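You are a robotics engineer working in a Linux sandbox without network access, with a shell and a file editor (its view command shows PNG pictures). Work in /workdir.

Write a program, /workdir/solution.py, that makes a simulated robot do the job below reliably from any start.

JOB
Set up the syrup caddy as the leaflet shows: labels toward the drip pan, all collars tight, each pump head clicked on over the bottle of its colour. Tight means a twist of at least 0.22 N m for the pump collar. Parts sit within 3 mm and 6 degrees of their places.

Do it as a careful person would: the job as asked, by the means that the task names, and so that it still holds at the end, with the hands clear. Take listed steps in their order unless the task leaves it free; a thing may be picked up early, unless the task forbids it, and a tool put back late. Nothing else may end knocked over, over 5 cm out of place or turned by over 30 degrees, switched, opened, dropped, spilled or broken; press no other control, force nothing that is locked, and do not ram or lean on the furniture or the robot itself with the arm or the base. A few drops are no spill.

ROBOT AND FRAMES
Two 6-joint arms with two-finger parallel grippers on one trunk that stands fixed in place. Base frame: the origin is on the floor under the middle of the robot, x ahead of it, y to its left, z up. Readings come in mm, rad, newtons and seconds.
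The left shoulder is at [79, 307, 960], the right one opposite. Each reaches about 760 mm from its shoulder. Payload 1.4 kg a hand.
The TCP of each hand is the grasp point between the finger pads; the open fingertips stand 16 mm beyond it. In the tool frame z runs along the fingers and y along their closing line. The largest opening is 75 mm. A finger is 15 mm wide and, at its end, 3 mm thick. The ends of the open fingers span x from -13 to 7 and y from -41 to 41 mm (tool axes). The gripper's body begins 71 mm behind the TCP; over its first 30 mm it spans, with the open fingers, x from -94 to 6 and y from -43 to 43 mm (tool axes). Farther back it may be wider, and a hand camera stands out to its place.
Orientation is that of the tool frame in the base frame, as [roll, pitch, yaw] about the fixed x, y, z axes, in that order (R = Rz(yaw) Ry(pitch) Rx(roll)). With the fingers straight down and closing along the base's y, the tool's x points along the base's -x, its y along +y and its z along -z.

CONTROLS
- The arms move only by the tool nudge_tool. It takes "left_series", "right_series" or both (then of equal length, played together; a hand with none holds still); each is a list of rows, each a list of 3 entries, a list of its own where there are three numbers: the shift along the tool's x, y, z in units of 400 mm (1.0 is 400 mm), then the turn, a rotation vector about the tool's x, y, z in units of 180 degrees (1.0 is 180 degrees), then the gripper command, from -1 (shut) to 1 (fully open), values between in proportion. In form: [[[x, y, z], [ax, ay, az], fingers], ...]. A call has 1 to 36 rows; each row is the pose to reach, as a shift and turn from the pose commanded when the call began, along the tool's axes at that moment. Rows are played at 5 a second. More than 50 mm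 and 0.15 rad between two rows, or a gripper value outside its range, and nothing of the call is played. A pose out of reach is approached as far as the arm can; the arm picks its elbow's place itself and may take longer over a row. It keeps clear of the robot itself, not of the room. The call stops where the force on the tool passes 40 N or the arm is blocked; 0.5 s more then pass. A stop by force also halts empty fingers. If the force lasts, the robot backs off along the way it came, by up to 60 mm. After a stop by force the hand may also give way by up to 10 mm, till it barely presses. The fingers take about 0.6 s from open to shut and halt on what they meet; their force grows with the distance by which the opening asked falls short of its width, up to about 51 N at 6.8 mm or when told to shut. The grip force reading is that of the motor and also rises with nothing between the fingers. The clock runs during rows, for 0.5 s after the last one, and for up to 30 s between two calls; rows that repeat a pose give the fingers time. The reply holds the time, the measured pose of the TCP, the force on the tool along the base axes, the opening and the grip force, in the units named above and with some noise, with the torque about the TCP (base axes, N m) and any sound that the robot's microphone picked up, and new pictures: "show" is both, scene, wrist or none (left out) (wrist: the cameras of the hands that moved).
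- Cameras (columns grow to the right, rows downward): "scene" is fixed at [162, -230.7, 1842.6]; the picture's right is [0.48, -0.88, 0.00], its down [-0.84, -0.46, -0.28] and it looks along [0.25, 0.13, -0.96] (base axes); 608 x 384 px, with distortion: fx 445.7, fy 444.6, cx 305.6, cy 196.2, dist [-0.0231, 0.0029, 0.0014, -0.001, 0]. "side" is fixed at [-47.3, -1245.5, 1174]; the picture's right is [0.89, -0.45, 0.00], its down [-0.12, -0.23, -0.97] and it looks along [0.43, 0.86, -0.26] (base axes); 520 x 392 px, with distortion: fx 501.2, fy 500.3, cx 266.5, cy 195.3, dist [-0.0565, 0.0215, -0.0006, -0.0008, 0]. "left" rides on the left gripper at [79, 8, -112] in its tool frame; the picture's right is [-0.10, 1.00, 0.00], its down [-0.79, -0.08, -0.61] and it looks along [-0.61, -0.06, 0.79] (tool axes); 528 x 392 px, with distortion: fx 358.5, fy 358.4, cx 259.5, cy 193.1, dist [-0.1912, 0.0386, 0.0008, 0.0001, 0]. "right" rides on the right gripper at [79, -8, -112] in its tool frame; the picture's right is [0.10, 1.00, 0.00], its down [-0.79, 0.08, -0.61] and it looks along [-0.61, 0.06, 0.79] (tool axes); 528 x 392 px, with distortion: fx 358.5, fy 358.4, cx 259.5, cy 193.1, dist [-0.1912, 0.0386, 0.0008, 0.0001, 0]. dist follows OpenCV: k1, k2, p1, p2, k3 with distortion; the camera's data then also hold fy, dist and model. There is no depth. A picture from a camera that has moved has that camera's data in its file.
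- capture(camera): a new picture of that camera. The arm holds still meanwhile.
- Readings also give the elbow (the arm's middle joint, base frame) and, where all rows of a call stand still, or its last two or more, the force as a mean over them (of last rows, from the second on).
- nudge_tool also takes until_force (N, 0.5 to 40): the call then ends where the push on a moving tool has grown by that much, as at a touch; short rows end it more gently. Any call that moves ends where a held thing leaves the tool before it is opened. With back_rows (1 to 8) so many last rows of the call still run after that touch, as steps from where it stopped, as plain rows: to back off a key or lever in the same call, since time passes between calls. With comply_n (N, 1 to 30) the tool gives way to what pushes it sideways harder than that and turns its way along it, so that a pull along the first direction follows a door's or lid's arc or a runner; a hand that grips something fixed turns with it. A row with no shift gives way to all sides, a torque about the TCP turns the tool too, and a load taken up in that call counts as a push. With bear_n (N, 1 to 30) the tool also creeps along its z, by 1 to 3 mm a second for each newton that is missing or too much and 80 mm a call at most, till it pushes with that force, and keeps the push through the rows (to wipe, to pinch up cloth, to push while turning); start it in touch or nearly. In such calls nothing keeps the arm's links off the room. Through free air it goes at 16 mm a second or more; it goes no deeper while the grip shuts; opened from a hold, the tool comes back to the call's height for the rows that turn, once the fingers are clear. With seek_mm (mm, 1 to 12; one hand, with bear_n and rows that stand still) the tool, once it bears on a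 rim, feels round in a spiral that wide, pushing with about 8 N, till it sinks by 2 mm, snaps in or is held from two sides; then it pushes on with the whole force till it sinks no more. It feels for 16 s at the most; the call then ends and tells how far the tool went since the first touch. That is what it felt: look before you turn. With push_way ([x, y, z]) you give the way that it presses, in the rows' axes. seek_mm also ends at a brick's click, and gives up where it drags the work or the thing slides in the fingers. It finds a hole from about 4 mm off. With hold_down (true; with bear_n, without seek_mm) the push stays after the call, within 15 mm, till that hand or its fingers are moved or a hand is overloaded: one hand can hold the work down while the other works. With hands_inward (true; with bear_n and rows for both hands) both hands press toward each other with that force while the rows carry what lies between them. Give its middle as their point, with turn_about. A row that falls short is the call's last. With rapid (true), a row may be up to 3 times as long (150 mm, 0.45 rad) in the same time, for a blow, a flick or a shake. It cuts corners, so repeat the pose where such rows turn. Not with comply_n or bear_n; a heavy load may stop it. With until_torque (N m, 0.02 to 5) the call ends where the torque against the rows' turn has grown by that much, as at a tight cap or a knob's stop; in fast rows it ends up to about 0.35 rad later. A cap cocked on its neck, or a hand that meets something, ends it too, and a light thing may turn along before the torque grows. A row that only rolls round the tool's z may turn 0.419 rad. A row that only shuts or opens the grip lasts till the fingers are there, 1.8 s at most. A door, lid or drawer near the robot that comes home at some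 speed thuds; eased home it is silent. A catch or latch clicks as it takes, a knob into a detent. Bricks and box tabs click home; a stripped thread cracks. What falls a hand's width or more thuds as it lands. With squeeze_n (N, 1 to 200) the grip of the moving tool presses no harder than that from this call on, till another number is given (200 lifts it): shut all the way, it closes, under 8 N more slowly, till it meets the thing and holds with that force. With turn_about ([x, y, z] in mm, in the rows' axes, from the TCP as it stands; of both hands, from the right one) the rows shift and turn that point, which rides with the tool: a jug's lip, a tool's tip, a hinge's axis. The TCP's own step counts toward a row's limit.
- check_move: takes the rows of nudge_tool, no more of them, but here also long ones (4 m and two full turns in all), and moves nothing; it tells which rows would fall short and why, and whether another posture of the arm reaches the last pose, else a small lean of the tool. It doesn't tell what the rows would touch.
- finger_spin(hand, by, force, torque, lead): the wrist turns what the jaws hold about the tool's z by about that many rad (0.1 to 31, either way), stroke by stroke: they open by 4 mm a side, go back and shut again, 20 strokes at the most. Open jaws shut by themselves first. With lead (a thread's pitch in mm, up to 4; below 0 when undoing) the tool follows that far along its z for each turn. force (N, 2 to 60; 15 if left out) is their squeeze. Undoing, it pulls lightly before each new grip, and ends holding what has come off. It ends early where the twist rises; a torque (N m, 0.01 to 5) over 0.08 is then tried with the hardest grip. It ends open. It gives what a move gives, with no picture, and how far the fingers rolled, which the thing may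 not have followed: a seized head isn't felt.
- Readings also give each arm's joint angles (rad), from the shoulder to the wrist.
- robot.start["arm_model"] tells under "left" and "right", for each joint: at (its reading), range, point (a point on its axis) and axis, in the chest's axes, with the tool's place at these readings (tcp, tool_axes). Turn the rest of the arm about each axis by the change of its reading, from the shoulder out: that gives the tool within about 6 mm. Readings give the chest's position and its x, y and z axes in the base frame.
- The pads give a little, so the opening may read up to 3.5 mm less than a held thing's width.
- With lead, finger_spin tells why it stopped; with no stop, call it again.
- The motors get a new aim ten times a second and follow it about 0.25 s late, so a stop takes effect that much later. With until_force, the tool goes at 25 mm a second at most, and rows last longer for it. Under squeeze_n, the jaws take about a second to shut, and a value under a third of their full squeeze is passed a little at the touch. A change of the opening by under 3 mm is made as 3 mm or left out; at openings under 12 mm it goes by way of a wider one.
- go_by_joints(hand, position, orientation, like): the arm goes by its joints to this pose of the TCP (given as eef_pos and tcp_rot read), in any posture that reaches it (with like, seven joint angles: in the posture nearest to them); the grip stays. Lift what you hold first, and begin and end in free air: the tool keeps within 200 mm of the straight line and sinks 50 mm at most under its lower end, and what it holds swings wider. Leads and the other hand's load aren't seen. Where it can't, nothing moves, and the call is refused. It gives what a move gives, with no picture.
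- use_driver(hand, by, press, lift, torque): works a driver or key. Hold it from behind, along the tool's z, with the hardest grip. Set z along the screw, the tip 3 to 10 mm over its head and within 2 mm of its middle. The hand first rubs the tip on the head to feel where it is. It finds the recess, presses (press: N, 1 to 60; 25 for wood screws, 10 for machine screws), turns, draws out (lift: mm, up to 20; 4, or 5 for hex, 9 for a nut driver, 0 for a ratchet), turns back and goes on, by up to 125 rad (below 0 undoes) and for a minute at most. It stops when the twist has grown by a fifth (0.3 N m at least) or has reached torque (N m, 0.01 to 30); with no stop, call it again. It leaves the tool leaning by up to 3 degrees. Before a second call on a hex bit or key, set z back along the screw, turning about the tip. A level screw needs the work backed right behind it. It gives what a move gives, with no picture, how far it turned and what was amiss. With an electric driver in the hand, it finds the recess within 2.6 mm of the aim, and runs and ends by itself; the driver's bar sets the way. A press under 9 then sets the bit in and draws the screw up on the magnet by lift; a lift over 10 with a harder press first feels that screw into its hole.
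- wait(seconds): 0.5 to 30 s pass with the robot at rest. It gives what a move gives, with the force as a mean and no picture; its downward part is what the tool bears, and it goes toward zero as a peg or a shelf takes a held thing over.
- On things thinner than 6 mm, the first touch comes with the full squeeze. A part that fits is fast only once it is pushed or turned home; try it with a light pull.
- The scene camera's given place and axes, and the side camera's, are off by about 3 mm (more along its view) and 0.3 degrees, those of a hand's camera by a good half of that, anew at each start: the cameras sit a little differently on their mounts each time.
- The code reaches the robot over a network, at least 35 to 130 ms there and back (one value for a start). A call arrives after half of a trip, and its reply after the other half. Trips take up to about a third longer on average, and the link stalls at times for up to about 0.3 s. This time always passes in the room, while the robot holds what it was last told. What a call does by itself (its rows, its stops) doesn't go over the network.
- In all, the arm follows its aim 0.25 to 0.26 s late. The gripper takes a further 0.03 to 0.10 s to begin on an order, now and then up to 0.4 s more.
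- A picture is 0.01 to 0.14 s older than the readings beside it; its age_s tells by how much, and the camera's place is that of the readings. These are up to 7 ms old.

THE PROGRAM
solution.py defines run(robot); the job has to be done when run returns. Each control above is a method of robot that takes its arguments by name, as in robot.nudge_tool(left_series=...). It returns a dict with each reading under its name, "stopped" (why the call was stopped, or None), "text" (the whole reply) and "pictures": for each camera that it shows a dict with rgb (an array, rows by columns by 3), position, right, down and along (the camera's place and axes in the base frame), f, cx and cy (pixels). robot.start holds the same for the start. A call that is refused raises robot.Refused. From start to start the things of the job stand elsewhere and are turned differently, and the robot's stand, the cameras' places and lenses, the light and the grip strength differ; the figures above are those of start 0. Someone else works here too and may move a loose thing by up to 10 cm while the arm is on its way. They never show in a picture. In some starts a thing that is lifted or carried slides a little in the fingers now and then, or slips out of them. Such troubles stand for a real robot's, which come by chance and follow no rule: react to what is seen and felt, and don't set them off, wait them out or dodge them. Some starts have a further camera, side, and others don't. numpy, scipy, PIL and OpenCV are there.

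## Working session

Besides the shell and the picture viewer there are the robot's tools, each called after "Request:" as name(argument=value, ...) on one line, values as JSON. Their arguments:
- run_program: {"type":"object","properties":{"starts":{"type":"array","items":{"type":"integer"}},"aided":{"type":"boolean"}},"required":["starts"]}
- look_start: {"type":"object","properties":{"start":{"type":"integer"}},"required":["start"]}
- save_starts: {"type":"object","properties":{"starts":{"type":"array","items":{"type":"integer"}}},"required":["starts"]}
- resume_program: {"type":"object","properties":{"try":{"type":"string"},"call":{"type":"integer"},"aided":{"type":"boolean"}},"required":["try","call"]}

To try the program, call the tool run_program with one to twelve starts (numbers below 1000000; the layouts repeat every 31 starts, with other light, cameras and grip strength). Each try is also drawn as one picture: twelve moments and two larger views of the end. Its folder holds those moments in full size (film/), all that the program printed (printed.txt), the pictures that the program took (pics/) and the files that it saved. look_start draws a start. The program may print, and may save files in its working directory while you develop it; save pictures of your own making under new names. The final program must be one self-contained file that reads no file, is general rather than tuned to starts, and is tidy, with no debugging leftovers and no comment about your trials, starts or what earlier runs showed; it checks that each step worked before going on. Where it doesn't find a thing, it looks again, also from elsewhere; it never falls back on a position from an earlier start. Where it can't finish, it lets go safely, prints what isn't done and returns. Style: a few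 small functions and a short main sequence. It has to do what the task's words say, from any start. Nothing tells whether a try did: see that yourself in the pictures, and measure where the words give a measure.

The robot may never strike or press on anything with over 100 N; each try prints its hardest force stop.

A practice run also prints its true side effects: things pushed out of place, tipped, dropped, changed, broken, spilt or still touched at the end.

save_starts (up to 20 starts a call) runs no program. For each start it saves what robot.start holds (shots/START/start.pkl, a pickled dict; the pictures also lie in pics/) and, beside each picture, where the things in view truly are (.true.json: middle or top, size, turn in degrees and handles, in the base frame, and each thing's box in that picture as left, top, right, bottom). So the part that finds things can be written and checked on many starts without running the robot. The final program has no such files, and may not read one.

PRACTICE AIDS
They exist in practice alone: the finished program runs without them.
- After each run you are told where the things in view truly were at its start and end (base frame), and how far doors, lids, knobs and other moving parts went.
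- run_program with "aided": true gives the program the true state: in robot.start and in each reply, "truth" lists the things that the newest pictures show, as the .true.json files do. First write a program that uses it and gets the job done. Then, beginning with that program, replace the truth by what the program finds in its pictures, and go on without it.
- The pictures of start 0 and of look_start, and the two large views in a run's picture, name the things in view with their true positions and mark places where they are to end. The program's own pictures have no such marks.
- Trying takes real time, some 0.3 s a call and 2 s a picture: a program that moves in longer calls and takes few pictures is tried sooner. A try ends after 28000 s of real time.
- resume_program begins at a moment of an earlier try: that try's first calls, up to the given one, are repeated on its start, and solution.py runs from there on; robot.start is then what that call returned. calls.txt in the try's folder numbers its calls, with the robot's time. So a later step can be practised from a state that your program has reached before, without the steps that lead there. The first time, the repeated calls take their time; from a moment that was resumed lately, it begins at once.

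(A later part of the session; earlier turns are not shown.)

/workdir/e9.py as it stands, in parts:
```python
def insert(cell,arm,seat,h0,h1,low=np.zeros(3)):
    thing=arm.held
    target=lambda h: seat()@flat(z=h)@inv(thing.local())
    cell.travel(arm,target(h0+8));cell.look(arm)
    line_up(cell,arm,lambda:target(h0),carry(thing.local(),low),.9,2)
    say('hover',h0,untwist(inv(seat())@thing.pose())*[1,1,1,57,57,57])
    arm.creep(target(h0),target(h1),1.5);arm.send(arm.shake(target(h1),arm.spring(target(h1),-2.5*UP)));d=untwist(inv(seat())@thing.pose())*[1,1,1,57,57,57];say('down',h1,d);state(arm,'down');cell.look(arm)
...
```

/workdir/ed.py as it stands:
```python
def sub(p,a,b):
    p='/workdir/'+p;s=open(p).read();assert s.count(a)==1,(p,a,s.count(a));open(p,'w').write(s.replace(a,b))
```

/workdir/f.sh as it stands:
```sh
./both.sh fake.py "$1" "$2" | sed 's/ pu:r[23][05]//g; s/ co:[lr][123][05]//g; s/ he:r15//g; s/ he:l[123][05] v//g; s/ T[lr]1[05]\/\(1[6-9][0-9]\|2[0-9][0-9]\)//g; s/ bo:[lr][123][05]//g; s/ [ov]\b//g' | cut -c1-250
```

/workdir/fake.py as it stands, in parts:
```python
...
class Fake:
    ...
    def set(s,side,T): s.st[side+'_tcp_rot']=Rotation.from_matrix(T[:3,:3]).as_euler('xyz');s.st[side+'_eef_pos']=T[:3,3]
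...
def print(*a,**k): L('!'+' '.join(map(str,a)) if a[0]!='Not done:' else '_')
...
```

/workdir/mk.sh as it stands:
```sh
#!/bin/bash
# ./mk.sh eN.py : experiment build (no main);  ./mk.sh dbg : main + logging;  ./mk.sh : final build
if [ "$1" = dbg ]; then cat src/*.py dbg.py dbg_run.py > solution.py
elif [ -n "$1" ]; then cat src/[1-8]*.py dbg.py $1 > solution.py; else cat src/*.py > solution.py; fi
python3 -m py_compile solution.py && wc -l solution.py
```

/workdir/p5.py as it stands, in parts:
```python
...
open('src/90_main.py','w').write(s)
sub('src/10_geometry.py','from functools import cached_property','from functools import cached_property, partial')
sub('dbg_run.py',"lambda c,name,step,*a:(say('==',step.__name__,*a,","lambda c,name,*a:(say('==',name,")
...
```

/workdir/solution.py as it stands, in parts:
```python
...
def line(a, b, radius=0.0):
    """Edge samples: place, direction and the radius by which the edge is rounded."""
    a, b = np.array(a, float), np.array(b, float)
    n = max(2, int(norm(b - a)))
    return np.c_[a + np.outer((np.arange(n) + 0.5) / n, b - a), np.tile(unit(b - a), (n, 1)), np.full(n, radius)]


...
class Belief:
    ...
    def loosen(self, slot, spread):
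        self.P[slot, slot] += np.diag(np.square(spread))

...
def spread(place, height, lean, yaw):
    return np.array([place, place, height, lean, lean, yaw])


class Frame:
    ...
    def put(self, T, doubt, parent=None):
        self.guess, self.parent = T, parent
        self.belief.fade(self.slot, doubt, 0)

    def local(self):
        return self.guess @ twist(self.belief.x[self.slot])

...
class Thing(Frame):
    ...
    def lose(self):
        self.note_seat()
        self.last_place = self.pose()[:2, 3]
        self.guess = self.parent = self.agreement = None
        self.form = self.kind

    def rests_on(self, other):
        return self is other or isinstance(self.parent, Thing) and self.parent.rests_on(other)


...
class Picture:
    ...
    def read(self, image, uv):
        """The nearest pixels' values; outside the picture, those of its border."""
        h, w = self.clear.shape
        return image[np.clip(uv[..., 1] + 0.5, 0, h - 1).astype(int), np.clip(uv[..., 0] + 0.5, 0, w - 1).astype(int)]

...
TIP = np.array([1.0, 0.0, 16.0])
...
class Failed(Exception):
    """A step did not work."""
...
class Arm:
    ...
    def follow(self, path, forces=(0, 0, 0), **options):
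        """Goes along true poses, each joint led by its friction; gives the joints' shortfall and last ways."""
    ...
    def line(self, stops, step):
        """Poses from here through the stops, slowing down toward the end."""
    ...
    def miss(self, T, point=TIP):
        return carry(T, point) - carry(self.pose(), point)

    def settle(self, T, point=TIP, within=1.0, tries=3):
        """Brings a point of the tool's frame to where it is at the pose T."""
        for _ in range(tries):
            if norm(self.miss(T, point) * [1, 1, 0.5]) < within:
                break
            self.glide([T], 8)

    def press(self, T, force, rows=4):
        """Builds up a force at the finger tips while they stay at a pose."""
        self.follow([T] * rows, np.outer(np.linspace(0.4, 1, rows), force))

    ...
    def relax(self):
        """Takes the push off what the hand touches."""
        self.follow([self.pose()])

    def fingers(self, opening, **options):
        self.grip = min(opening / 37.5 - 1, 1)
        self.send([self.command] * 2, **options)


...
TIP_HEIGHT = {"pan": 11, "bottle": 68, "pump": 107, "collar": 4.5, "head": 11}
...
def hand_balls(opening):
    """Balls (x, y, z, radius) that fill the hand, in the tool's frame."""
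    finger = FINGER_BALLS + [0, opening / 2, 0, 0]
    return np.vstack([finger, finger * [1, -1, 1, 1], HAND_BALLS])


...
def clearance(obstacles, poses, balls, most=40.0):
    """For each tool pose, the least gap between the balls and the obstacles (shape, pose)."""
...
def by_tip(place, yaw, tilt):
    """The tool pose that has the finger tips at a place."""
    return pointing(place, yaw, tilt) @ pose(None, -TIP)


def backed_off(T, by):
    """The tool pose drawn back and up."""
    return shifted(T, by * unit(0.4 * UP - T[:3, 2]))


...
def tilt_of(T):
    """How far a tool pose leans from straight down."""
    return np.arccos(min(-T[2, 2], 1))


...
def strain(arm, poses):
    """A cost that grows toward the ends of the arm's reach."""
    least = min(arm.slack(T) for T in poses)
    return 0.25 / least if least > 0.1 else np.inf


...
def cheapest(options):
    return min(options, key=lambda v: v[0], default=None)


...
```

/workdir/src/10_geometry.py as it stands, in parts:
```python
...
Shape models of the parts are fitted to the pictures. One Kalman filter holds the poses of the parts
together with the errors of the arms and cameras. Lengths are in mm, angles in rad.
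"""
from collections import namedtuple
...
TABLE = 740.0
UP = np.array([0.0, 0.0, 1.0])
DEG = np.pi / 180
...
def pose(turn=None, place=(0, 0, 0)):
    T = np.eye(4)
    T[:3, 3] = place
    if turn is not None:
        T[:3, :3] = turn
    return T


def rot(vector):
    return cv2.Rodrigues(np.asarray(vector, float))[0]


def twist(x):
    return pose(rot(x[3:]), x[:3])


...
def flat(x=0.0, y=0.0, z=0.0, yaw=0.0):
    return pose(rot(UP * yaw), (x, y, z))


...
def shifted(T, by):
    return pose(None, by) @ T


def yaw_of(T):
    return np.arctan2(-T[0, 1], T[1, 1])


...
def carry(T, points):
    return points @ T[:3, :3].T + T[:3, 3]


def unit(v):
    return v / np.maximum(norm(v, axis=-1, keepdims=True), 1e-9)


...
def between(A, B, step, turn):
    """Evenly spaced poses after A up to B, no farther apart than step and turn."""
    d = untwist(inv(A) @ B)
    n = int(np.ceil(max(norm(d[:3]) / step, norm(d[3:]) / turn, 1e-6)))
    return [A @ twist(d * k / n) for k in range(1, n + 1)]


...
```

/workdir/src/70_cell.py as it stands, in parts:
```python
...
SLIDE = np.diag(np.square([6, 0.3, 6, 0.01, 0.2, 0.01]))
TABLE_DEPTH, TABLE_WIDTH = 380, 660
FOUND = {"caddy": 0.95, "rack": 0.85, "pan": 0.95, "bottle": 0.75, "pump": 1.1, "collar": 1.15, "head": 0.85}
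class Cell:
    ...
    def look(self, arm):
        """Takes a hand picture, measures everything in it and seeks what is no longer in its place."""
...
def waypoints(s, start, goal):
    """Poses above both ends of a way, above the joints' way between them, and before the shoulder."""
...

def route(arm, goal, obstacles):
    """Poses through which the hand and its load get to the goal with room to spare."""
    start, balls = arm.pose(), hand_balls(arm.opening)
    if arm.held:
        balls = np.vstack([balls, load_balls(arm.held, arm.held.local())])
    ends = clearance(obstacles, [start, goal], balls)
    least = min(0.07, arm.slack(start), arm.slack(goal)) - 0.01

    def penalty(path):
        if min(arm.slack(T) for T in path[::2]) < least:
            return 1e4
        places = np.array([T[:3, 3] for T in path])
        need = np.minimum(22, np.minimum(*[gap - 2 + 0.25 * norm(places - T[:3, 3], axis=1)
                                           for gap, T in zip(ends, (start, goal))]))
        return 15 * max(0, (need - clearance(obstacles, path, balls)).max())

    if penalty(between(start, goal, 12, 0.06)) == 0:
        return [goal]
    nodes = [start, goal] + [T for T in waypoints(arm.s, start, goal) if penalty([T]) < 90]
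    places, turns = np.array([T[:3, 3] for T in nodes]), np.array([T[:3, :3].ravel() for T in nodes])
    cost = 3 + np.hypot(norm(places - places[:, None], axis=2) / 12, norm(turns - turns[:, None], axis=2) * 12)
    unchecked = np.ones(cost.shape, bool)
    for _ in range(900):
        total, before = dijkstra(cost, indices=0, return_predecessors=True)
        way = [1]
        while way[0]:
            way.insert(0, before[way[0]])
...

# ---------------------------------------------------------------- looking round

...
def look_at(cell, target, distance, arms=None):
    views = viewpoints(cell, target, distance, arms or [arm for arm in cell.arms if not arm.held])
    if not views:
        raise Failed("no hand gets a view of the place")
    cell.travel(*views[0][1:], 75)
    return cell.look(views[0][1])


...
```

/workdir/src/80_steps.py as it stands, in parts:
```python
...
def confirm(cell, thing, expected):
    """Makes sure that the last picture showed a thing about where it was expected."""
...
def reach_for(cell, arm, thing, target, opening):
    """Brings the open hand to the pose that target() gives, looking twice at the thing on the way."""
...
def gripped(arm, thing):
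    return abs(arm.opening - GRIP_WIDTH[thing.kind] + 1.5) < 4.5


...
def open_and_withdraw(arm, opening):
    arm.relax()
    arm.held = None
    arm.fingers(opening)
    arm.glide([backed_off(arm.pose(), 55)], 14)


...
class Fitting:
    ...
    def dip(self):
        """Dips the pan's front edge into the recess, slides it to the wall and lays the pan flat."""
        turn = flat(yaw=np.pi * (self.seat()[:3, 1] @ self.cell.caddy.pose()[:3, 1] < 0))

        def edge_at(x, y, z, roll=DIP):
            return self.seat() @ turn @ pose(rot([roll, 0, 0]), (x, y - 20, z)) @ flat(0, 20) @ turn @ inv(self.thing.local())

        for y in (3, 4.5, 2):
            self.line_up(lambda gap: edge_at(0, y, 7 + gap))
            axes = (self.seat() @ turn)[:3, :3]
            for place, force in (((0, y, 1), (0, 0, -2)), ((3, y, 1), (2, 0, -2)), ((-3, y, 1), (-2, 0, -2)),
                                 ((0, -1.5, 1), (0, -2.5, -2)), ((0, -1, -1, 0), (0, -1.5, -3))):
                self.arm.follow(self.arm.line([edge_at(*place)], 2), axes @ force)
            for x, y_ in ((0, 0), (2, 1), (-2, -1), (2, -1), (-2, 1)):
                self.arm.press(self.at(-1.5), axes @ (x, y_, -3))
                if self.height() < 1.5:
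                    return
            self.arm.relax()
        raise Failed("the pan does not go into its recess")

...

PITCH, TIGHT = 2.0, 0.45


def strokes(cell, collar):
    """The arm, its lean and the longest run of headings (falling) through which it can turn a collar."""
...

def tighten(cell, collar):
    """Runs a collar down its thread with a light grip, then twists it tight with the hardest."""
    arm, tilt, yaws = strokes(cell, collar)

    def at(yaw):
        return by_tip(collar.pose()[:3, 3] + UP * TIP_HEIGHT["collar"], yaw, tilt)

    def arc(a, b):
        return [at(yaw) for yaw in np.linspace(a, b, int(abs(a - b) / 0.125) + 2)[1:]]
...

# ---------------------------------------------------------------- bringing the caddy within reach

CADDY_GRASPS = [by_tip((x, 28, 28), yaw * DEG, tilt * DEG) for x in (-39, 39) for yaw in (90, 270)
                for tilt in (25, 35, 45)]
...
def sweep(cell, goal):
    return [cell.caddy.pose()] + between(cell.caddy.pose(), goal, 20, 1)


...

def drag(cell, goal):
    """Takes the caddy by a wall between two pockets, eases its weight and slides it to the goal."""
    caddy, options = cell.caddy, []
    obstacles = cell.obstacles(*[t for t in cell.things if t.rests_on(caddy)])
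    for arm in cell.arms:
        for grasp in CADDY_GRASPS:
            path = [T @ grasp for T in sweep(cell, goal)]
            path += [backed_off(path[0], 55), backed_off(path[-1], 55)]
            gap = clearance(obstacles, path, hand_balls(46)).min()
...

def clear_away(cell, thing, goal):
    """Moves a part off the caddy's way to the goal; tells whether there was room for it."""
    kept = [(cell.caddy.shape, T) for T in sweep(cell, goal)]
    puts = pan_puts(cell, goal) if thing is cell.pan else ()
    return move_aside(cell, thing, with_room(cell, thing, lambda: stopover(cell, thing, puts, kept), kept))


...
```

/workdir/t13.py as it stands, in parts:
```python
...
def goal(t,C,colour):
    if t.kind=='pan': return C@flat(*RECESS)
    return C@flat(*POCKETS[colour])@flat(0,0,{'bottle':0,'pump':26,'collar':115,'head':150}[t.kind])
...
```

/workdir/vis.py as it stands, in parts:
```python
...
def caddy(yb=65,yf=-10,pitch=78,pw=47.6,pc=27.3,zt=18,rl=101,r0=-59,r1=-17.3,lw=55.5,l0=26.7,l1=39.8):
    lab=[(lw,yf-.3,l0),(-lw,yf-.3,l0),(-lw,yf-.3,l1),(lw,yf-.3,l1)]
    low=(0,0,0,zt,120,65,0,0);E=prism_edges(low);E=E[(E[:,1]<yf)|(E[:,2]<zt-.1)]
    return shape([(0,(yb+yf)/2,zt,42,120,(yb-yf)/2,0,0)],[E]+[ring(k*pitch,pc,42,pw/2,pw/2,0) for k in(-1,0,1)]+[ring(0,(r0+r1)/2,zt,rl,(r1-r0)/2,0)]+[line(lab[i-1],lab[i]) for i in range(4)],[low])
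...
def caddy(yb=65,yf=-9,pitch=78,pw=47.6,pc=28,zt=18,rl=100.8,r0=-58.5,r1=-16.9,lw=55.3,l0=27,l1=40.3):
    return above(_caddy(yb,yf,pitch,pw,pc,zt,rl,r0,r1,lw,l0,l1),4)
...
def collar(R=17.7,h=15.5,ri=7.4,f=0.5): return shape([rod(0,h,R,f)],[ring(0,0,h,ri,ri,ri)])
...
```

```bash
cd /workdir && sed -i 's/^TABLE_DEPTH, TABLE_WIDTH = 380, 660/TABLE_DEPTH, TABLE_WIDTH = 380, 645/' src/70_cell.py && ./mk.sh && awk 'length>120{print FILENAME": "FNR": "length}' src/*.py; python3 - <<'EOF'
import ast,re,collections
s=open('/workdir/solution.py').read();t=ast.parse(s)
words=collections.Counter(re.findall(r'[A-Za-z_]\w*',s))
names=set()
for n in ast.walk(t):
    if isinstance(n,(ast.FunctionDef,ast.ClassDef)): names.add(n.name)
    if isinstance(n,ast.Name) and isinstance(n.ctx,ast.Store): names.add(n.id)
    if isinstance(n,ast.Attribute) and isinstance(n.ctx,ast.Store): names.add(n.attr)
    if isinstance(n,ast.alias): names.add(n.asname or n.name)
print('used once:',[n for n in names if words[n]==1])
for f in ast.walk(t):
    if isinstance(f,ast.FunctionDef):
        loads={n.id for n in ast.walk(f) if isinstance(n,ast.Name) and isinstance(n.ctx,ast.Load)}
        un=[a.arg for a in f.args.args if a.arg not in loads and a.arg!='self']+[n.id for n in ast.walk(f) if isinstance(n,ast.Name) and isinstance(n.ctx,ast.Store) and n.id not in loads and n.id!='_']
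        if un: print(f.name,'unused',un)
        if f.end_lineno-f.lineno>26: print('long',f.name,f.end_lineno-f.lineno+1)
EOF
time ./f.sh "list(range(0,31,2))+list(range(62,93,2))" "list(range(1,31,2))+list(range(63,93,2))" | grep -E '!|GAP|REACH|_|Trace' 
```

```text
1962 solution.py
src/80_steps.py: 215: 126
used once: []
long route 36
long tighten 42
long drag 38
real	9m30.021s
user	18m11.841s
sys	0m21.246s
```

```bash
cd /workdir && cat t57.py; python3 t57.py 024 | cut -c1-200; grep -B3 -A12 "torque" runs/024_start133/say.txt | sed -n 1,60p | cut -c1-170
```

```text
import re,glob,sys,numpy as np
for f in sorted(glob.glob('runs/%s_start*/say.txt'%sys.argv[1])):
    out=[];cur=None
    for l in open(f):
        if '== ' in l:
            if cur: out.append(cur)
            cur=[] if 'tighten' in l else None
        if cur is not None:
            m=re.search(r' tw .* M\[[^,]*, [^,]*, ([^\]]*)\]',l)
            if m: cur.append(m.group(1))
            if 'torque' in l: cur.append('|')
    print(f[5:17],*[' '.join(c)+' ;; ' for c in out])
024_start129 | 0.21 0.28 0.08 0.26 0.3 0.63 -0.01 ;;  | 0.17 0.35 0.47 0.05 ;;  | 0.22 0.38 0.58 0.01 ;; 
024_start130 | 0.19 0.37 0.58 0.04 ;;  | 0.19 0.37 0.51 0.09 ;;  | 0.22 0.39 0.59 0.04 ;; 
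024_start131 | 0.14 0.41 0.38 0.49 0.09 ;;  | 0.22 0.25 0.35 0.52 0.06 ;;  | 0.28 0.48 0.03 ;; 
024_start132 | 0.25 0.34 0.5 0.01 ;;  | 0.17 0.4 0.55 0.11 ;;  | 0.23 0.46 0.04 ;; 
024_start133 | 0.19 0.4 0.53 0.08 ;;  | 0.23 0.38 0.25 0.49 0.04 ;;  | 0.18 0.38 0.6 0.02 ;; 
024_start134 | 0.11 0.34 0.53 0.02 ;;  | 0.21 0.42 0.62 0.02 ;;  | 0.2 0.34 0.49 0.11 ;; 
[424 692s]   look collar q=0.73 true[449 -70 882] z874 yaw-54 tilt0 e-t[ 4.  -1.   0.5] | caddy None
[426 695s]   look collar q=0.72 true[449 -70 882] z874 yaw-54 tilt0 e-t[ 4.  -0.9  0.5] | caddy None
[427 697s]   reached miss [-0.3 -0.1 -0.3]
[455 807s] !! nudge_tool torque
[460 816s]    tw tip[453.7 -71.9 872.2] lag[1.  1.7 5.3] F[3.9, 0.9, 0.1] M[-0.03, 0.14, 0.19] w34.2
[461 817s]    tw tip[453.7 -71.9 872.1] lag[0.9 1.8 5.4] F[3.9, 0.0, 0.2] M[0.03, 0.17, 0.4] w34.2
[462 818s]    tw tip[453.6 -71.8 872.1] lag[1.  1.6 5.4] F[3.9, -0.1, 0.6] M[0.0, 0.2, 0.53] w34.2
[463 819s]    tw tip[453.4 -71.9 871.7] lag[0.7 0.6 0.3] F[-0.1, 0.1, -0.7] M[0.0, 0.08, 0.08] w34.2
[466 822s]   find head yellow [(0.88, 404, 62), (0.88, 404, 62)] was [404.2  62.3] 0.37
[466 822s]   look collar q=0.72 true[450 -69 876] z868 yaw-70 tilt0 e-t[ 3.6 -1.2  0.6] | caddy 0.73
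[466 822s] == tighten the red bottle's collar real 936 cpu 60
[466 822s] strokes right [ 15. 120. -80.]
[468 827s]   look collar q=0.71 true[ 443 -146  882] z874 yaw146 tilt0 e-t[ 4.1 -1.6  0.3] | caddy 0.61
[470 829s]   look collar q=0.68 true[ 443 -146  882] z874 yaw146 tilt0 e-t[ 4.1 -1.6  0.3] | caddy 0.64
[471 832s]   reached miss [-0.2  0.1 -0.3]
[496 930s] !! nudge_tool torque
[501 938s]    tw tip[ 447.2 -149.5  873.6] lag[0.1 4.8 4. ] F[2.1, -0.2, -0.2] M[0.05, -0.03, 0.23] w34.2
[502 939s]    tw tip[ 446.3 -149.6  873.2] lag[0.9 5.  4.4] F[4.6, -0.6, 1.4] M[-0.02, 0.08, 0.38] w34.2
[503 940s]    tw tip[ 446.  -149.3  873. ] lag[1.2 4.7 4.6] F[3.5, 0.0, 0.9] M[-0.02, 0.03, 0.25] w33.5
[504 940s]    tw tip[ 445.9 -149.7  873. ] lag[2.6 1.8 4.5] F[-0.3, -0.9, -0.6] M[0.05, 0.06, 0.49] w33.5
[505 942s]    tw tip[ 445.8 -149.7  873.4] lag[ 0.6 -0.   1.2] F[-0.6, 0.3, -0.2] M[0.04, 0.0, 0.04] w33.1
[508 945s]   find head yellow [(0.77, 404, 62), (0.76, 404, 62)] was [404.2  62.2] 0.34
[508 945s]   look collar q=0.58 true[ 443 -147  876] z868 yaw133 tilt0 e-t[ 3.1 -0.6  0.6] | caddy 0.77
[508 945s] == tighten the blue bottle's collar real 1125 cpu 63
[508 945s] strokes right [ 15. 110. -90.]
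[510 950s]   look collar q=0.79 true[ 435 -224  882] z874 yaw43 tilt0 e-t[ 3.  -1.6  0.4] | caddy 0.67
[512 953s]   look collar q=0.69 true[ 435 -224  882] z874 yaw43 tilt0 e-t[ 3.  -1.6  0.5] | caddy 0.68
[513 955s]   reached miss [ 0.1  0.1 -0.5]
[537 1054s] !! nudge_tool torque
[543 1063s]    tw tip[ 438.  -226.6  872.7] lag[0.7 4.  4.6] F[2.3, -1.5, -0.5] M[0.03, 0.13, 0.18] w33.1
[544 1064s]    tw tip[ 437.7 -226.8  872.7] lag[1.  3.9 4.6] F[3.4, -0.9, 0.7] M[0.03, 0.21, 0.38] w33.1
[545 1065s]    tw tip[ 437.5 -226.6  873. ] lag[1.1 3.7 4.3] F[2.0, -1.1, -2.4] M[0.05, 0.16, 0.6] w33.1
[546 1066s]    tw tip[ 437.5 -226.6  872.9] lag[0.6 0.1 1.7] F[2.1, 0.6, 0.7] M[0.06, 0.04, 0.02] w33.1
[549 1069s]   look collar q=0.55 true[ 435 -224  876] z868 yaw26 tilt0 e-t[ 3.1 -1.3  0.4] | caddy 0.75
[549 1069s] == click the yellow head on real 1319 cpu 66
[549 1069s] pick yellow head left tilt 15 cost 4.65 to [420.  57. 740.]
[553 1084s]   look yellow head q=0.78 true[411  72 752] z740 yaw128 tilt0 e-t[ 4.5 -0.7  0.4] dyaw 0.5 | caddy 0.56
[555 1086s]   look yellow head q=0.79 true[411  72 752] z740 yaw128 tilt0 e-t[ 4.5 -0.8  0.4] dyaw 0.4 | caddy 0.63
[556 1088s]   reached miss [ 0.3  0.2 -0.4]
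[558 1091s]   picked w 25.60
[560 1095s]   look yellow head q=0.79 true[400  64 772] z759 yaw-122 tilt1 e-t[ 5.   0.2 -0.7] dyaw 0.2 | caddy 0.31
```

```bash
cd /workdir && cat > p6.py <<'EOF'
from ed import sub
s=open('src/80_steps.py').read()
a=s.index('def tighten(cell, collar):');b=s.index('# ---------------------------------------------------------------- bringing the caddy')
s=s[:a]+'''class Screwing:
    """A hand that turns a collar, stroke by stroke."""

    def __init__(self, cell, collar):
        self.collar = collar
        self.arm, self.tilt, yaws = strokes(cell, collar)
        self.first, self.middle, self.last = yaws[0], yaws[len(yaws) // 2], yaws[-1]

    def at(self, yaw):
        return by_tip(self.collar.pose()[:3, 3] + UP * TIP_HEIGHT["collar"], yaw, self.tilt)

    def arc(self, a, b):
        return [self.at(yaw) for yaw in np.linspace(a, b, int(abs(a - b) / 0.125) + 2)[1:]]

    def swing_back(self, yaw):
        self.arm.fingers(48)
        self.arm.follow(self.arc(yaw, self.first))
        self.arm.settle(self.at(self.first), within=2, tries=1)

    def end_stroke(self):
        """Notes how far the collar has gone down its thread, and swings back for the next stroke."""
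        turned = (self.first - yaw_of(self.arm.pose()) + 0.3) % (2 * np.pi) - 0.3
        self.collar.guess = shifted(self.collar.guess, -UP * turned * PITCH / (2 * np.pi))
        self.swing_back(self.first - turned)

    def run_down(self):
        """A stroke with a light grip; tells whether the collar has met its seat."""
        self.arm.fingers(0, squeeze_n=14)
        if not gripped(self.arm, self.collar):
            raise Failed("the fingers missed the collar")
        try:
            self.arm.follow(self.arc(self.first, self.last), until_torque=0.15)
        except Stopped:
            return True
        return False

    def wrench(self):
        """A short stroke with the hardest grip; tells whether it has reached the full twist."""
        self.arm.fingers(0, squeeze_n=200)
        for yaw in np.arange(self.first, max(self.last, self.first - 60 * DEG), -6 * DEG)[1:]:
            self.arm.follow([self.at(yaw)])
            if self.arm.moment[2] > TIGHT:
                return True
        return False


def tighten(cell, collar):
    """Runs a collar down its thread, then twists it tight."""
    hand = Screwing(cell, collar)
    reach_for(cell, hand.arm, collar, lambda: hand.at(hand.middle), 50)
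    hand.swing_back(hand.middle)
    for _ in range(int(MOST_TURN / (hand.first - hand.last)) + 4):
        if hand.run_down():
            hand.end_stroke()
            if hand.wrench():
                break
        hand.end_stroke()
    else:
        raise Failed("the collar does not get tight")
    open_and_withdraw(hand.arm, 48)
    cell.belief.loosen(collar.slot, spread(0.5, 1.5, 0.01, 0))
    cell.belief.loosen(collar.parent.slot, spread(0.6, 0, 0.003, 0.04))
    cell.look(hand.arm)


'''+s[b:]
s=s.replace('PITCH, TIGHT = 2.0, 0.45\n','''PITCH, MOST_TURN = 2.0, 26
TIGHT = 0.45  # N m as read: the 0.22 that is asked for, and room for the joints' friction
''')
a=s.index('def drag(cell, goal):');b=s.index('def clear_away')
s=s[:a]+'''def caddy_hold(cell, goal):
    """The arm and the grasp with which the caddy can be taken all the way to the goal."""
    obstacles, options = cell.obstacles(*[t for t in cell.things if t.rests_on(cell.caddy)]), []
    for arm in cell.arms:
        for grasp in CADDY_GRASPS:
            path = [T @ grasp for T in sweep(cell, goal)]
            path += [backed_off(path[0], 55), backed_off(path[-1], 55)]
            gap = clearance(obstacles, path, hand_balls(46)).min()
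            options.append((strain(arm, path) + 20 / max(gap, 1e-3) + abs(tilt_of(grasp) - 0.7), arm, grasp))
    cost, arm, grasp = cheapest(options)
    if cost > 20:
        raise Failed("no hand can get at the caddy")
    return arm, grasp


def haul(arm, caddy, shift):
    """Eases the gripped caddy's weight and pulls it along, the harder the more it trails."""
    end, way, pull = shifted(arm.pose(), shift), unit(shift), 5.0
    for _ in range(int(norm(shift) / 30) + 6):
        left = arm.miss(end) @ way
        if left < 8 or not gripped(arm, caddy):
            break
        aim = shifted(end, -way * max(left - 30, 0))
        arm.follow(arm.line([aim], 6), 5 * UP + pull * way)
        pull = np.clip(pull + 0.1 * arm.miss(aim) @ way, 0, 14)


def drag(cell, goal):
    """Takes the caddy by a wall between two pockets and slides it to the goal."""
    caddy, (arm, grasp) = cell.caddy, caddy_hold(cell, goal)
    reach_for(cell, arm, caddy, lambda: caddy.pose() @ grasp, 46)
    arm.fingers(0, squeeze_n=200)
    if not gripped(arm, caddy):
        caddy.lose()
        raise Failed("the fingers missed the caddy")
    try:
        haul(arm, caddy, (goal[:3, 3] - caddy.pose()[:3, 3]) * [1, 1, 0])
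    finally:
        arm.relax()
        T = flat(yaw=yaw_of(arm.pose()) - yaw_of(grasp))
        place = carry(arm.pose(), TIP) - carry(T @ grasp, TIP)
        caddy.put(shifted(T, [*place[:2], TABLE]), spread(5, 0.3, 0.002, 0.04))
    open_and_withdraw(arm, 46)
    expected = caddy.pose()
    cell.look(arm)
    confirm(cell, caddy, expected)
    look_at(cell, caddy.pose()[:3, 3], 340, [arm])


'''+s[b:]
open('src/80_steps.py','w').write(s)
sub('src/80_steps.py','''            return self.seat() @ turn @ pose(rot([roll, 0, 0]), (x, y - 20, z)) @ flat(0, 20) @ turn @ inv(self.thing.local())
''','''            dipped = pose(rot([roll, 0, 0]), (x, y - 20, z)) @ flat(0, 20)
            return self.seat() @ turn @ dipped @ turn @ inv(self.thing.local())
''')
sub('src/80_steps.py','''            for x, y_ in ((0, 0), (2, 1), (-2, -1), (2, -1), (-2, 1)):
                self.arm.press(self.at(-1.5), axes @ (x, y_, -3))
''','''            for sideways in ((0, 0), (2, 1), (-2, -1), (2, -1), (-2, 1)):
                self.arm.press(self.at(-1.5), axes @ (*sideways, -3))
''')
s=open('src/70_cell.py').read()
a=s.index('''    nodes = [start, goal] + [T for T in waypoints''');b=s.index('# ---------------------------------------------------------------- looking round')
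s=s[:a]+'''    return detour([start, goal] + [T for T in waypoints(arm.s, start, goal) if penalty([T]) < 90], penalty)


'''+s[b:]
s=s.replace('def route(arm, goal, obstacles):','''def detour(nodes, penalty):
    """The cheapest way from the first pose to the second by way of others; legs are checked as they come up."""
    places, turns = np.array([T[:3, 3] for T in nodes]), np.array([T[:3, :3].ravel() for T in nodes])
    cost = 3 + np.hypot(norm(places - places[:, None], axis=2) / 12, norm(turns - turns[:, None], axis=2) * 12)
    unchecked = np.ones(cost.shape, bool)
    for _ in range(900):
        total, before = dijkstra(cost, indices=0, return_predecessors=True)
        way = [1]
        while way[0]:
            way.insert(0, before[way[0]])
        legs = [leg for leg in zip(way, way[1:]) if unchecked[leg]]
        if total[1] > 220:
            break
        if not legs:
            return [nodes[k] for k in way[1:]]
        for i, j in legs:
            cost[i, j] += penalty(between(nodes[i], nodes[j], 12, 0.06))
            unchecked[i, j] = False
    raise Failed("there is no free way for the hand")


def route(arm, goal, obstacles):''')
open('src/70_cell.py','w').write(s)
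sub('src/10_geometry.py','''together with the errors of the arms and cameras. Lengths are in mm, angles in rad.
''','''together with the errors of the arms and cameras. Every step is checked by sight or feel, and is
started afresh if it fails. The job itself is at the end of the file. Lengths are in mm, angles in rad.
''')
import glob
fs=sorted(glob.glob('src/*.py'))
for f in fs:
    t=open(f).read().rstrip('\n');open(f,'w').write(t+('\n' if f==fs[-1] else '\n\n\n'))
EOF
python3 p6.py && ./mk.sh && awk 'length>120{print FILENAME": "FNR": "length}' src/*.py; grep -n "#" solution.py | grep -v "# -----"; grep -n "open(\|import os\|truth\|print(" solution.py; ./f.sh "[0,4,70]" "[1,13,21]"; cat src/85_recover.py src/90_main.py
```

```text
2001 solution.py
1639:TIGHT = 0.45  # N m as read: the 0.22 that is asked for, and room for the joints' friction
191:    def footprint(self):
1989:            print(f"Trouble in the step '{name}': {trouble}")
1999:            print("Not done:", name)
2001:        print("Not done: draw the hands clear")
0 931s 93p cpu14 pa:r10 DRAG[-45 -40] over5 Tr15/149
1 986s 99p cpu22 pa:r10 DRAG[-105   20] over0 pa:r10
4 919s 90p cpu15 pa:r10 DRAG[-60 -40] over6 Tr15/140
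13 945s 92p cpu12 DRAG[-30   0] over0 pa:r20 DRAG[-60   0] over0
21 985s 101p cpu20 pa:r15 DRAG[-60 -20] over0 pa:r25 DRAG[-45 -20] over0 he:l40
70 876s 86p cpu13 pa:r10 DRAG[-30 -20] over0 Tr15/149
# ---------------------------------------------------------------- after a mishap

RIGHTING_GRASPS = [by_tip((0, 0, TIP_HEIGHT["bottle"]), way * np.pi / 2, way * tilt * DEG)
                   for way in (1, -1) for tilt in (40, 50, 60, 70)]


def put_away(cell, arm):
    """Puts the held part back: a pump into the rack, anything else onto the table."""
    thing, options = arm.held, []
    if thing.kind == "pump":
        taken = [pump.local() for pump in cell.pumps if pump.parent is cell.rack]
        spots = [cell.rack.pose() @ T for T in RACK_HOLES if all(norm((T - P)[:3, 3]) > 20 for P in taken)]
    else:
        spots = [spot for spots in free_spots(cell, thing) for spot in spots]
    for spot in spots:
        options.append(stance(arm, thing, inv(thing.local()), spot, 108 if thing.kind == "pump" else 25,
                              cell.obstacles(thing), arm.opening + 14))
    if not options or cheapest(options)[1] is None:
        raise Failed(f"there is no place to put the {thing.name} back")
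    if thing.kind == "pump":
        T = inv(cell.rack.pose()) @ cheapest(options)[1]
        Fitting(cell, arm, lambda: cell.rack.pose() @ T).carry_out()
        let_go(cell, arm, cell.rack, T, spread(1.5, 1, 0.02, 0), 12)
    else:
        set_down(cell, arm, cheapest(options)[1])


def rise(cell, arm):
    """Draws a hand that is down among the parts back and up, as far as that is free."""
    start, balls = arm.pose(), hand_balls(arm.opening)
    path = [backed_off(start, by) for by in range(15, 151, 15)]
    free = (clearance(cell.obstacles(arm.held), path, balls) > 3) & [arm.slack(T) > 0.06 for T in path]
    reach = np.argmin(np.r_[free, False])
    if reach and start[2, 3] < TABLE + 220:
        arm.glide([path[reach - 1]], 20)


def free_hands(cell):
    """Gets the hands empty and clear of the parts after a step has failed."""
    for arm in cell.arms:
        if arm.held and not gripped(arm, arm.held):
            arm.held.lose()
            arm.held = None
        if arm.grip == -1 and not arm.held:
            open_and_withdraw(arm, arm.opening + 12)
    if cell.active and len(cell.things) < len(cell.parts):
        rise(cell, cell.active)
    for arm in cell.arms:
        if arm.held:
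            locate(cell, cell.caddy)
            locate(cell, cell.rack)
            put_away(cell, arm)


def stand_up(cell, bottle):
    """Picks up a bottle that lies on its side and stands it on the table."""
    start, obstacles = bottle.pose() @ LYING, cell.obstacles(bottle)
    cost, arm, grasp = cheapest((stance(arm, bottle, grasp, start, 40, obstacles, 66)[0], arm, grasp)
                                for arm in cell.arms for grasp in RIGHTING_GRASPS)
    if cost == np.inf:
        raise Failed(f"there is no way to reach the {bottle.name}")
    grip(cell, bottle, arm, grasp, start)
    arm.glide([shifted(arm.pose(), 40 * UP)], 12)
    put_away(cell, arm)


def find_lost(cell):
    """Seeks whatever part is lost, and stands up a bottle that has toppled."""
    for thing in cell.parts:
        locate(cell, thing)
    for bottle in cell.bottles:
        if bottle.form == "lying bottle":
            stand_up(cell, bottle)


# ---------------------------------------------------------------- the job

def put_pan(cell):
    if cell.pan.parent is not cell.caddy:
        bring_near(cell)
    install(cell, cell.pan, cell.caddy, flat(*RECESS))


def put_bottle(cell, k):
    bottle = cell.bottles[k]
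    front = front_face(cell, bottle)
    install(cell, bottle, cell.caddy, flat(*POCKETS[bottle.colour]) @ quarter(-front))
    if label_candidates(bottle) != [front]:
        raise Failed(f"the label of the {bottle.name} faces the wrong way")


def put_pump(cell, k):
    """The pumps are taken from the near end of the rack."""
    free = [pump for pump in cell.pumps if pump.parent not in cell.bottles[:k]]
    pump = min(free, key=lambda t: -1 if t.lost or t.parent is not cell.rack else t.pose()[0, 3])
    install(cell, pump, cell.bottles[k], flat(z=26))


def put_collar(cell, k):
    install(cell, cell.collars[k], cell.bottles[k], flat(z=122))


def tighten_collar(cell, k):
    if cell.collars[k].parent is not cell.bottles[k]:
        put_collar(cell, k)
    tighten(cell, cell.collars[k])


def put_head(cell, k):
    head, pump = cell.heads[k], next(pump for pump in cell.pumps if pump.parent is cell.bottles[k])
    T = flat(z=122, yaw=yaw_of(cell.caddy.pose()) - yaw_of(pump.pose()))
    if head.parent is not pump:
        install(cell, head, pump, T)
    if not (head.clicked and sits(head, pump, T)):
        refit(cell, head, T)
    if not (head.clicked and sits(head, pump, T)):
        raise Failed(f"the {head.name} does not click on straight")


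def for_each_colour(name, step):
    return [(name.format(colour), partial(step, k=k)) for k, colour in enumerate(POCKETS)]


STEPS = [("lay the drip pan in", put_pan),
         ("slide the caddy within reach", bring_near),
         *for_each_colour("stand the {} bottle in", put_bottle),
         *for_each_colour("put a pump into the {} bottle", put_pump),
         *for_each_colour("put a collar on the {} bottle", put_collar),
         *for_each_colour("tighten the {} bottle's collar", tighten_collar),
         *for_each_colour("click the {} head on", put_head)]


def attempt(cell, name, *actions):
    """Carries out a step, starting it afresh a few times if need be; tells whether it worked."""
    for _ in range(5):
        try:
            for action in actions:
                action(cell)
            return True
        except (Failed, cell.robot.Refused) as trouble:
            print(f"Trouble in the step '{name}': {trouble}")
    return False


def run(robot):
    cell = Cell(robot)
    going = attempt(cell, "find the parts", survey)
    for name, step in STEPS:
        going = going and attempt(cell, name, free_hands, find_lost, step)
        if not going:
            print("Not done:", name)
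    if not attempt(cell, "draw the hands clear", free_hands, Cell.retire):
        print("Not done: draw the hands clear")
```

```bash
cd /workdir && python3 - <<'EOF'
from ed import sub
sub('src/90_main.py','-1 if t.lost or t.parent is not cell.rack else t.pose()[0, 3]','t.pose()[0, 3] if t.parent is cell.rack else -1')
EOF
./mk.sh && cp -r src old/src_025 && cp solution.py old/solution_025.py && md5sum solution.py
```

```text
2001 solution.py
b249cf5592804a588a64013c65e68c81  solution.py
```

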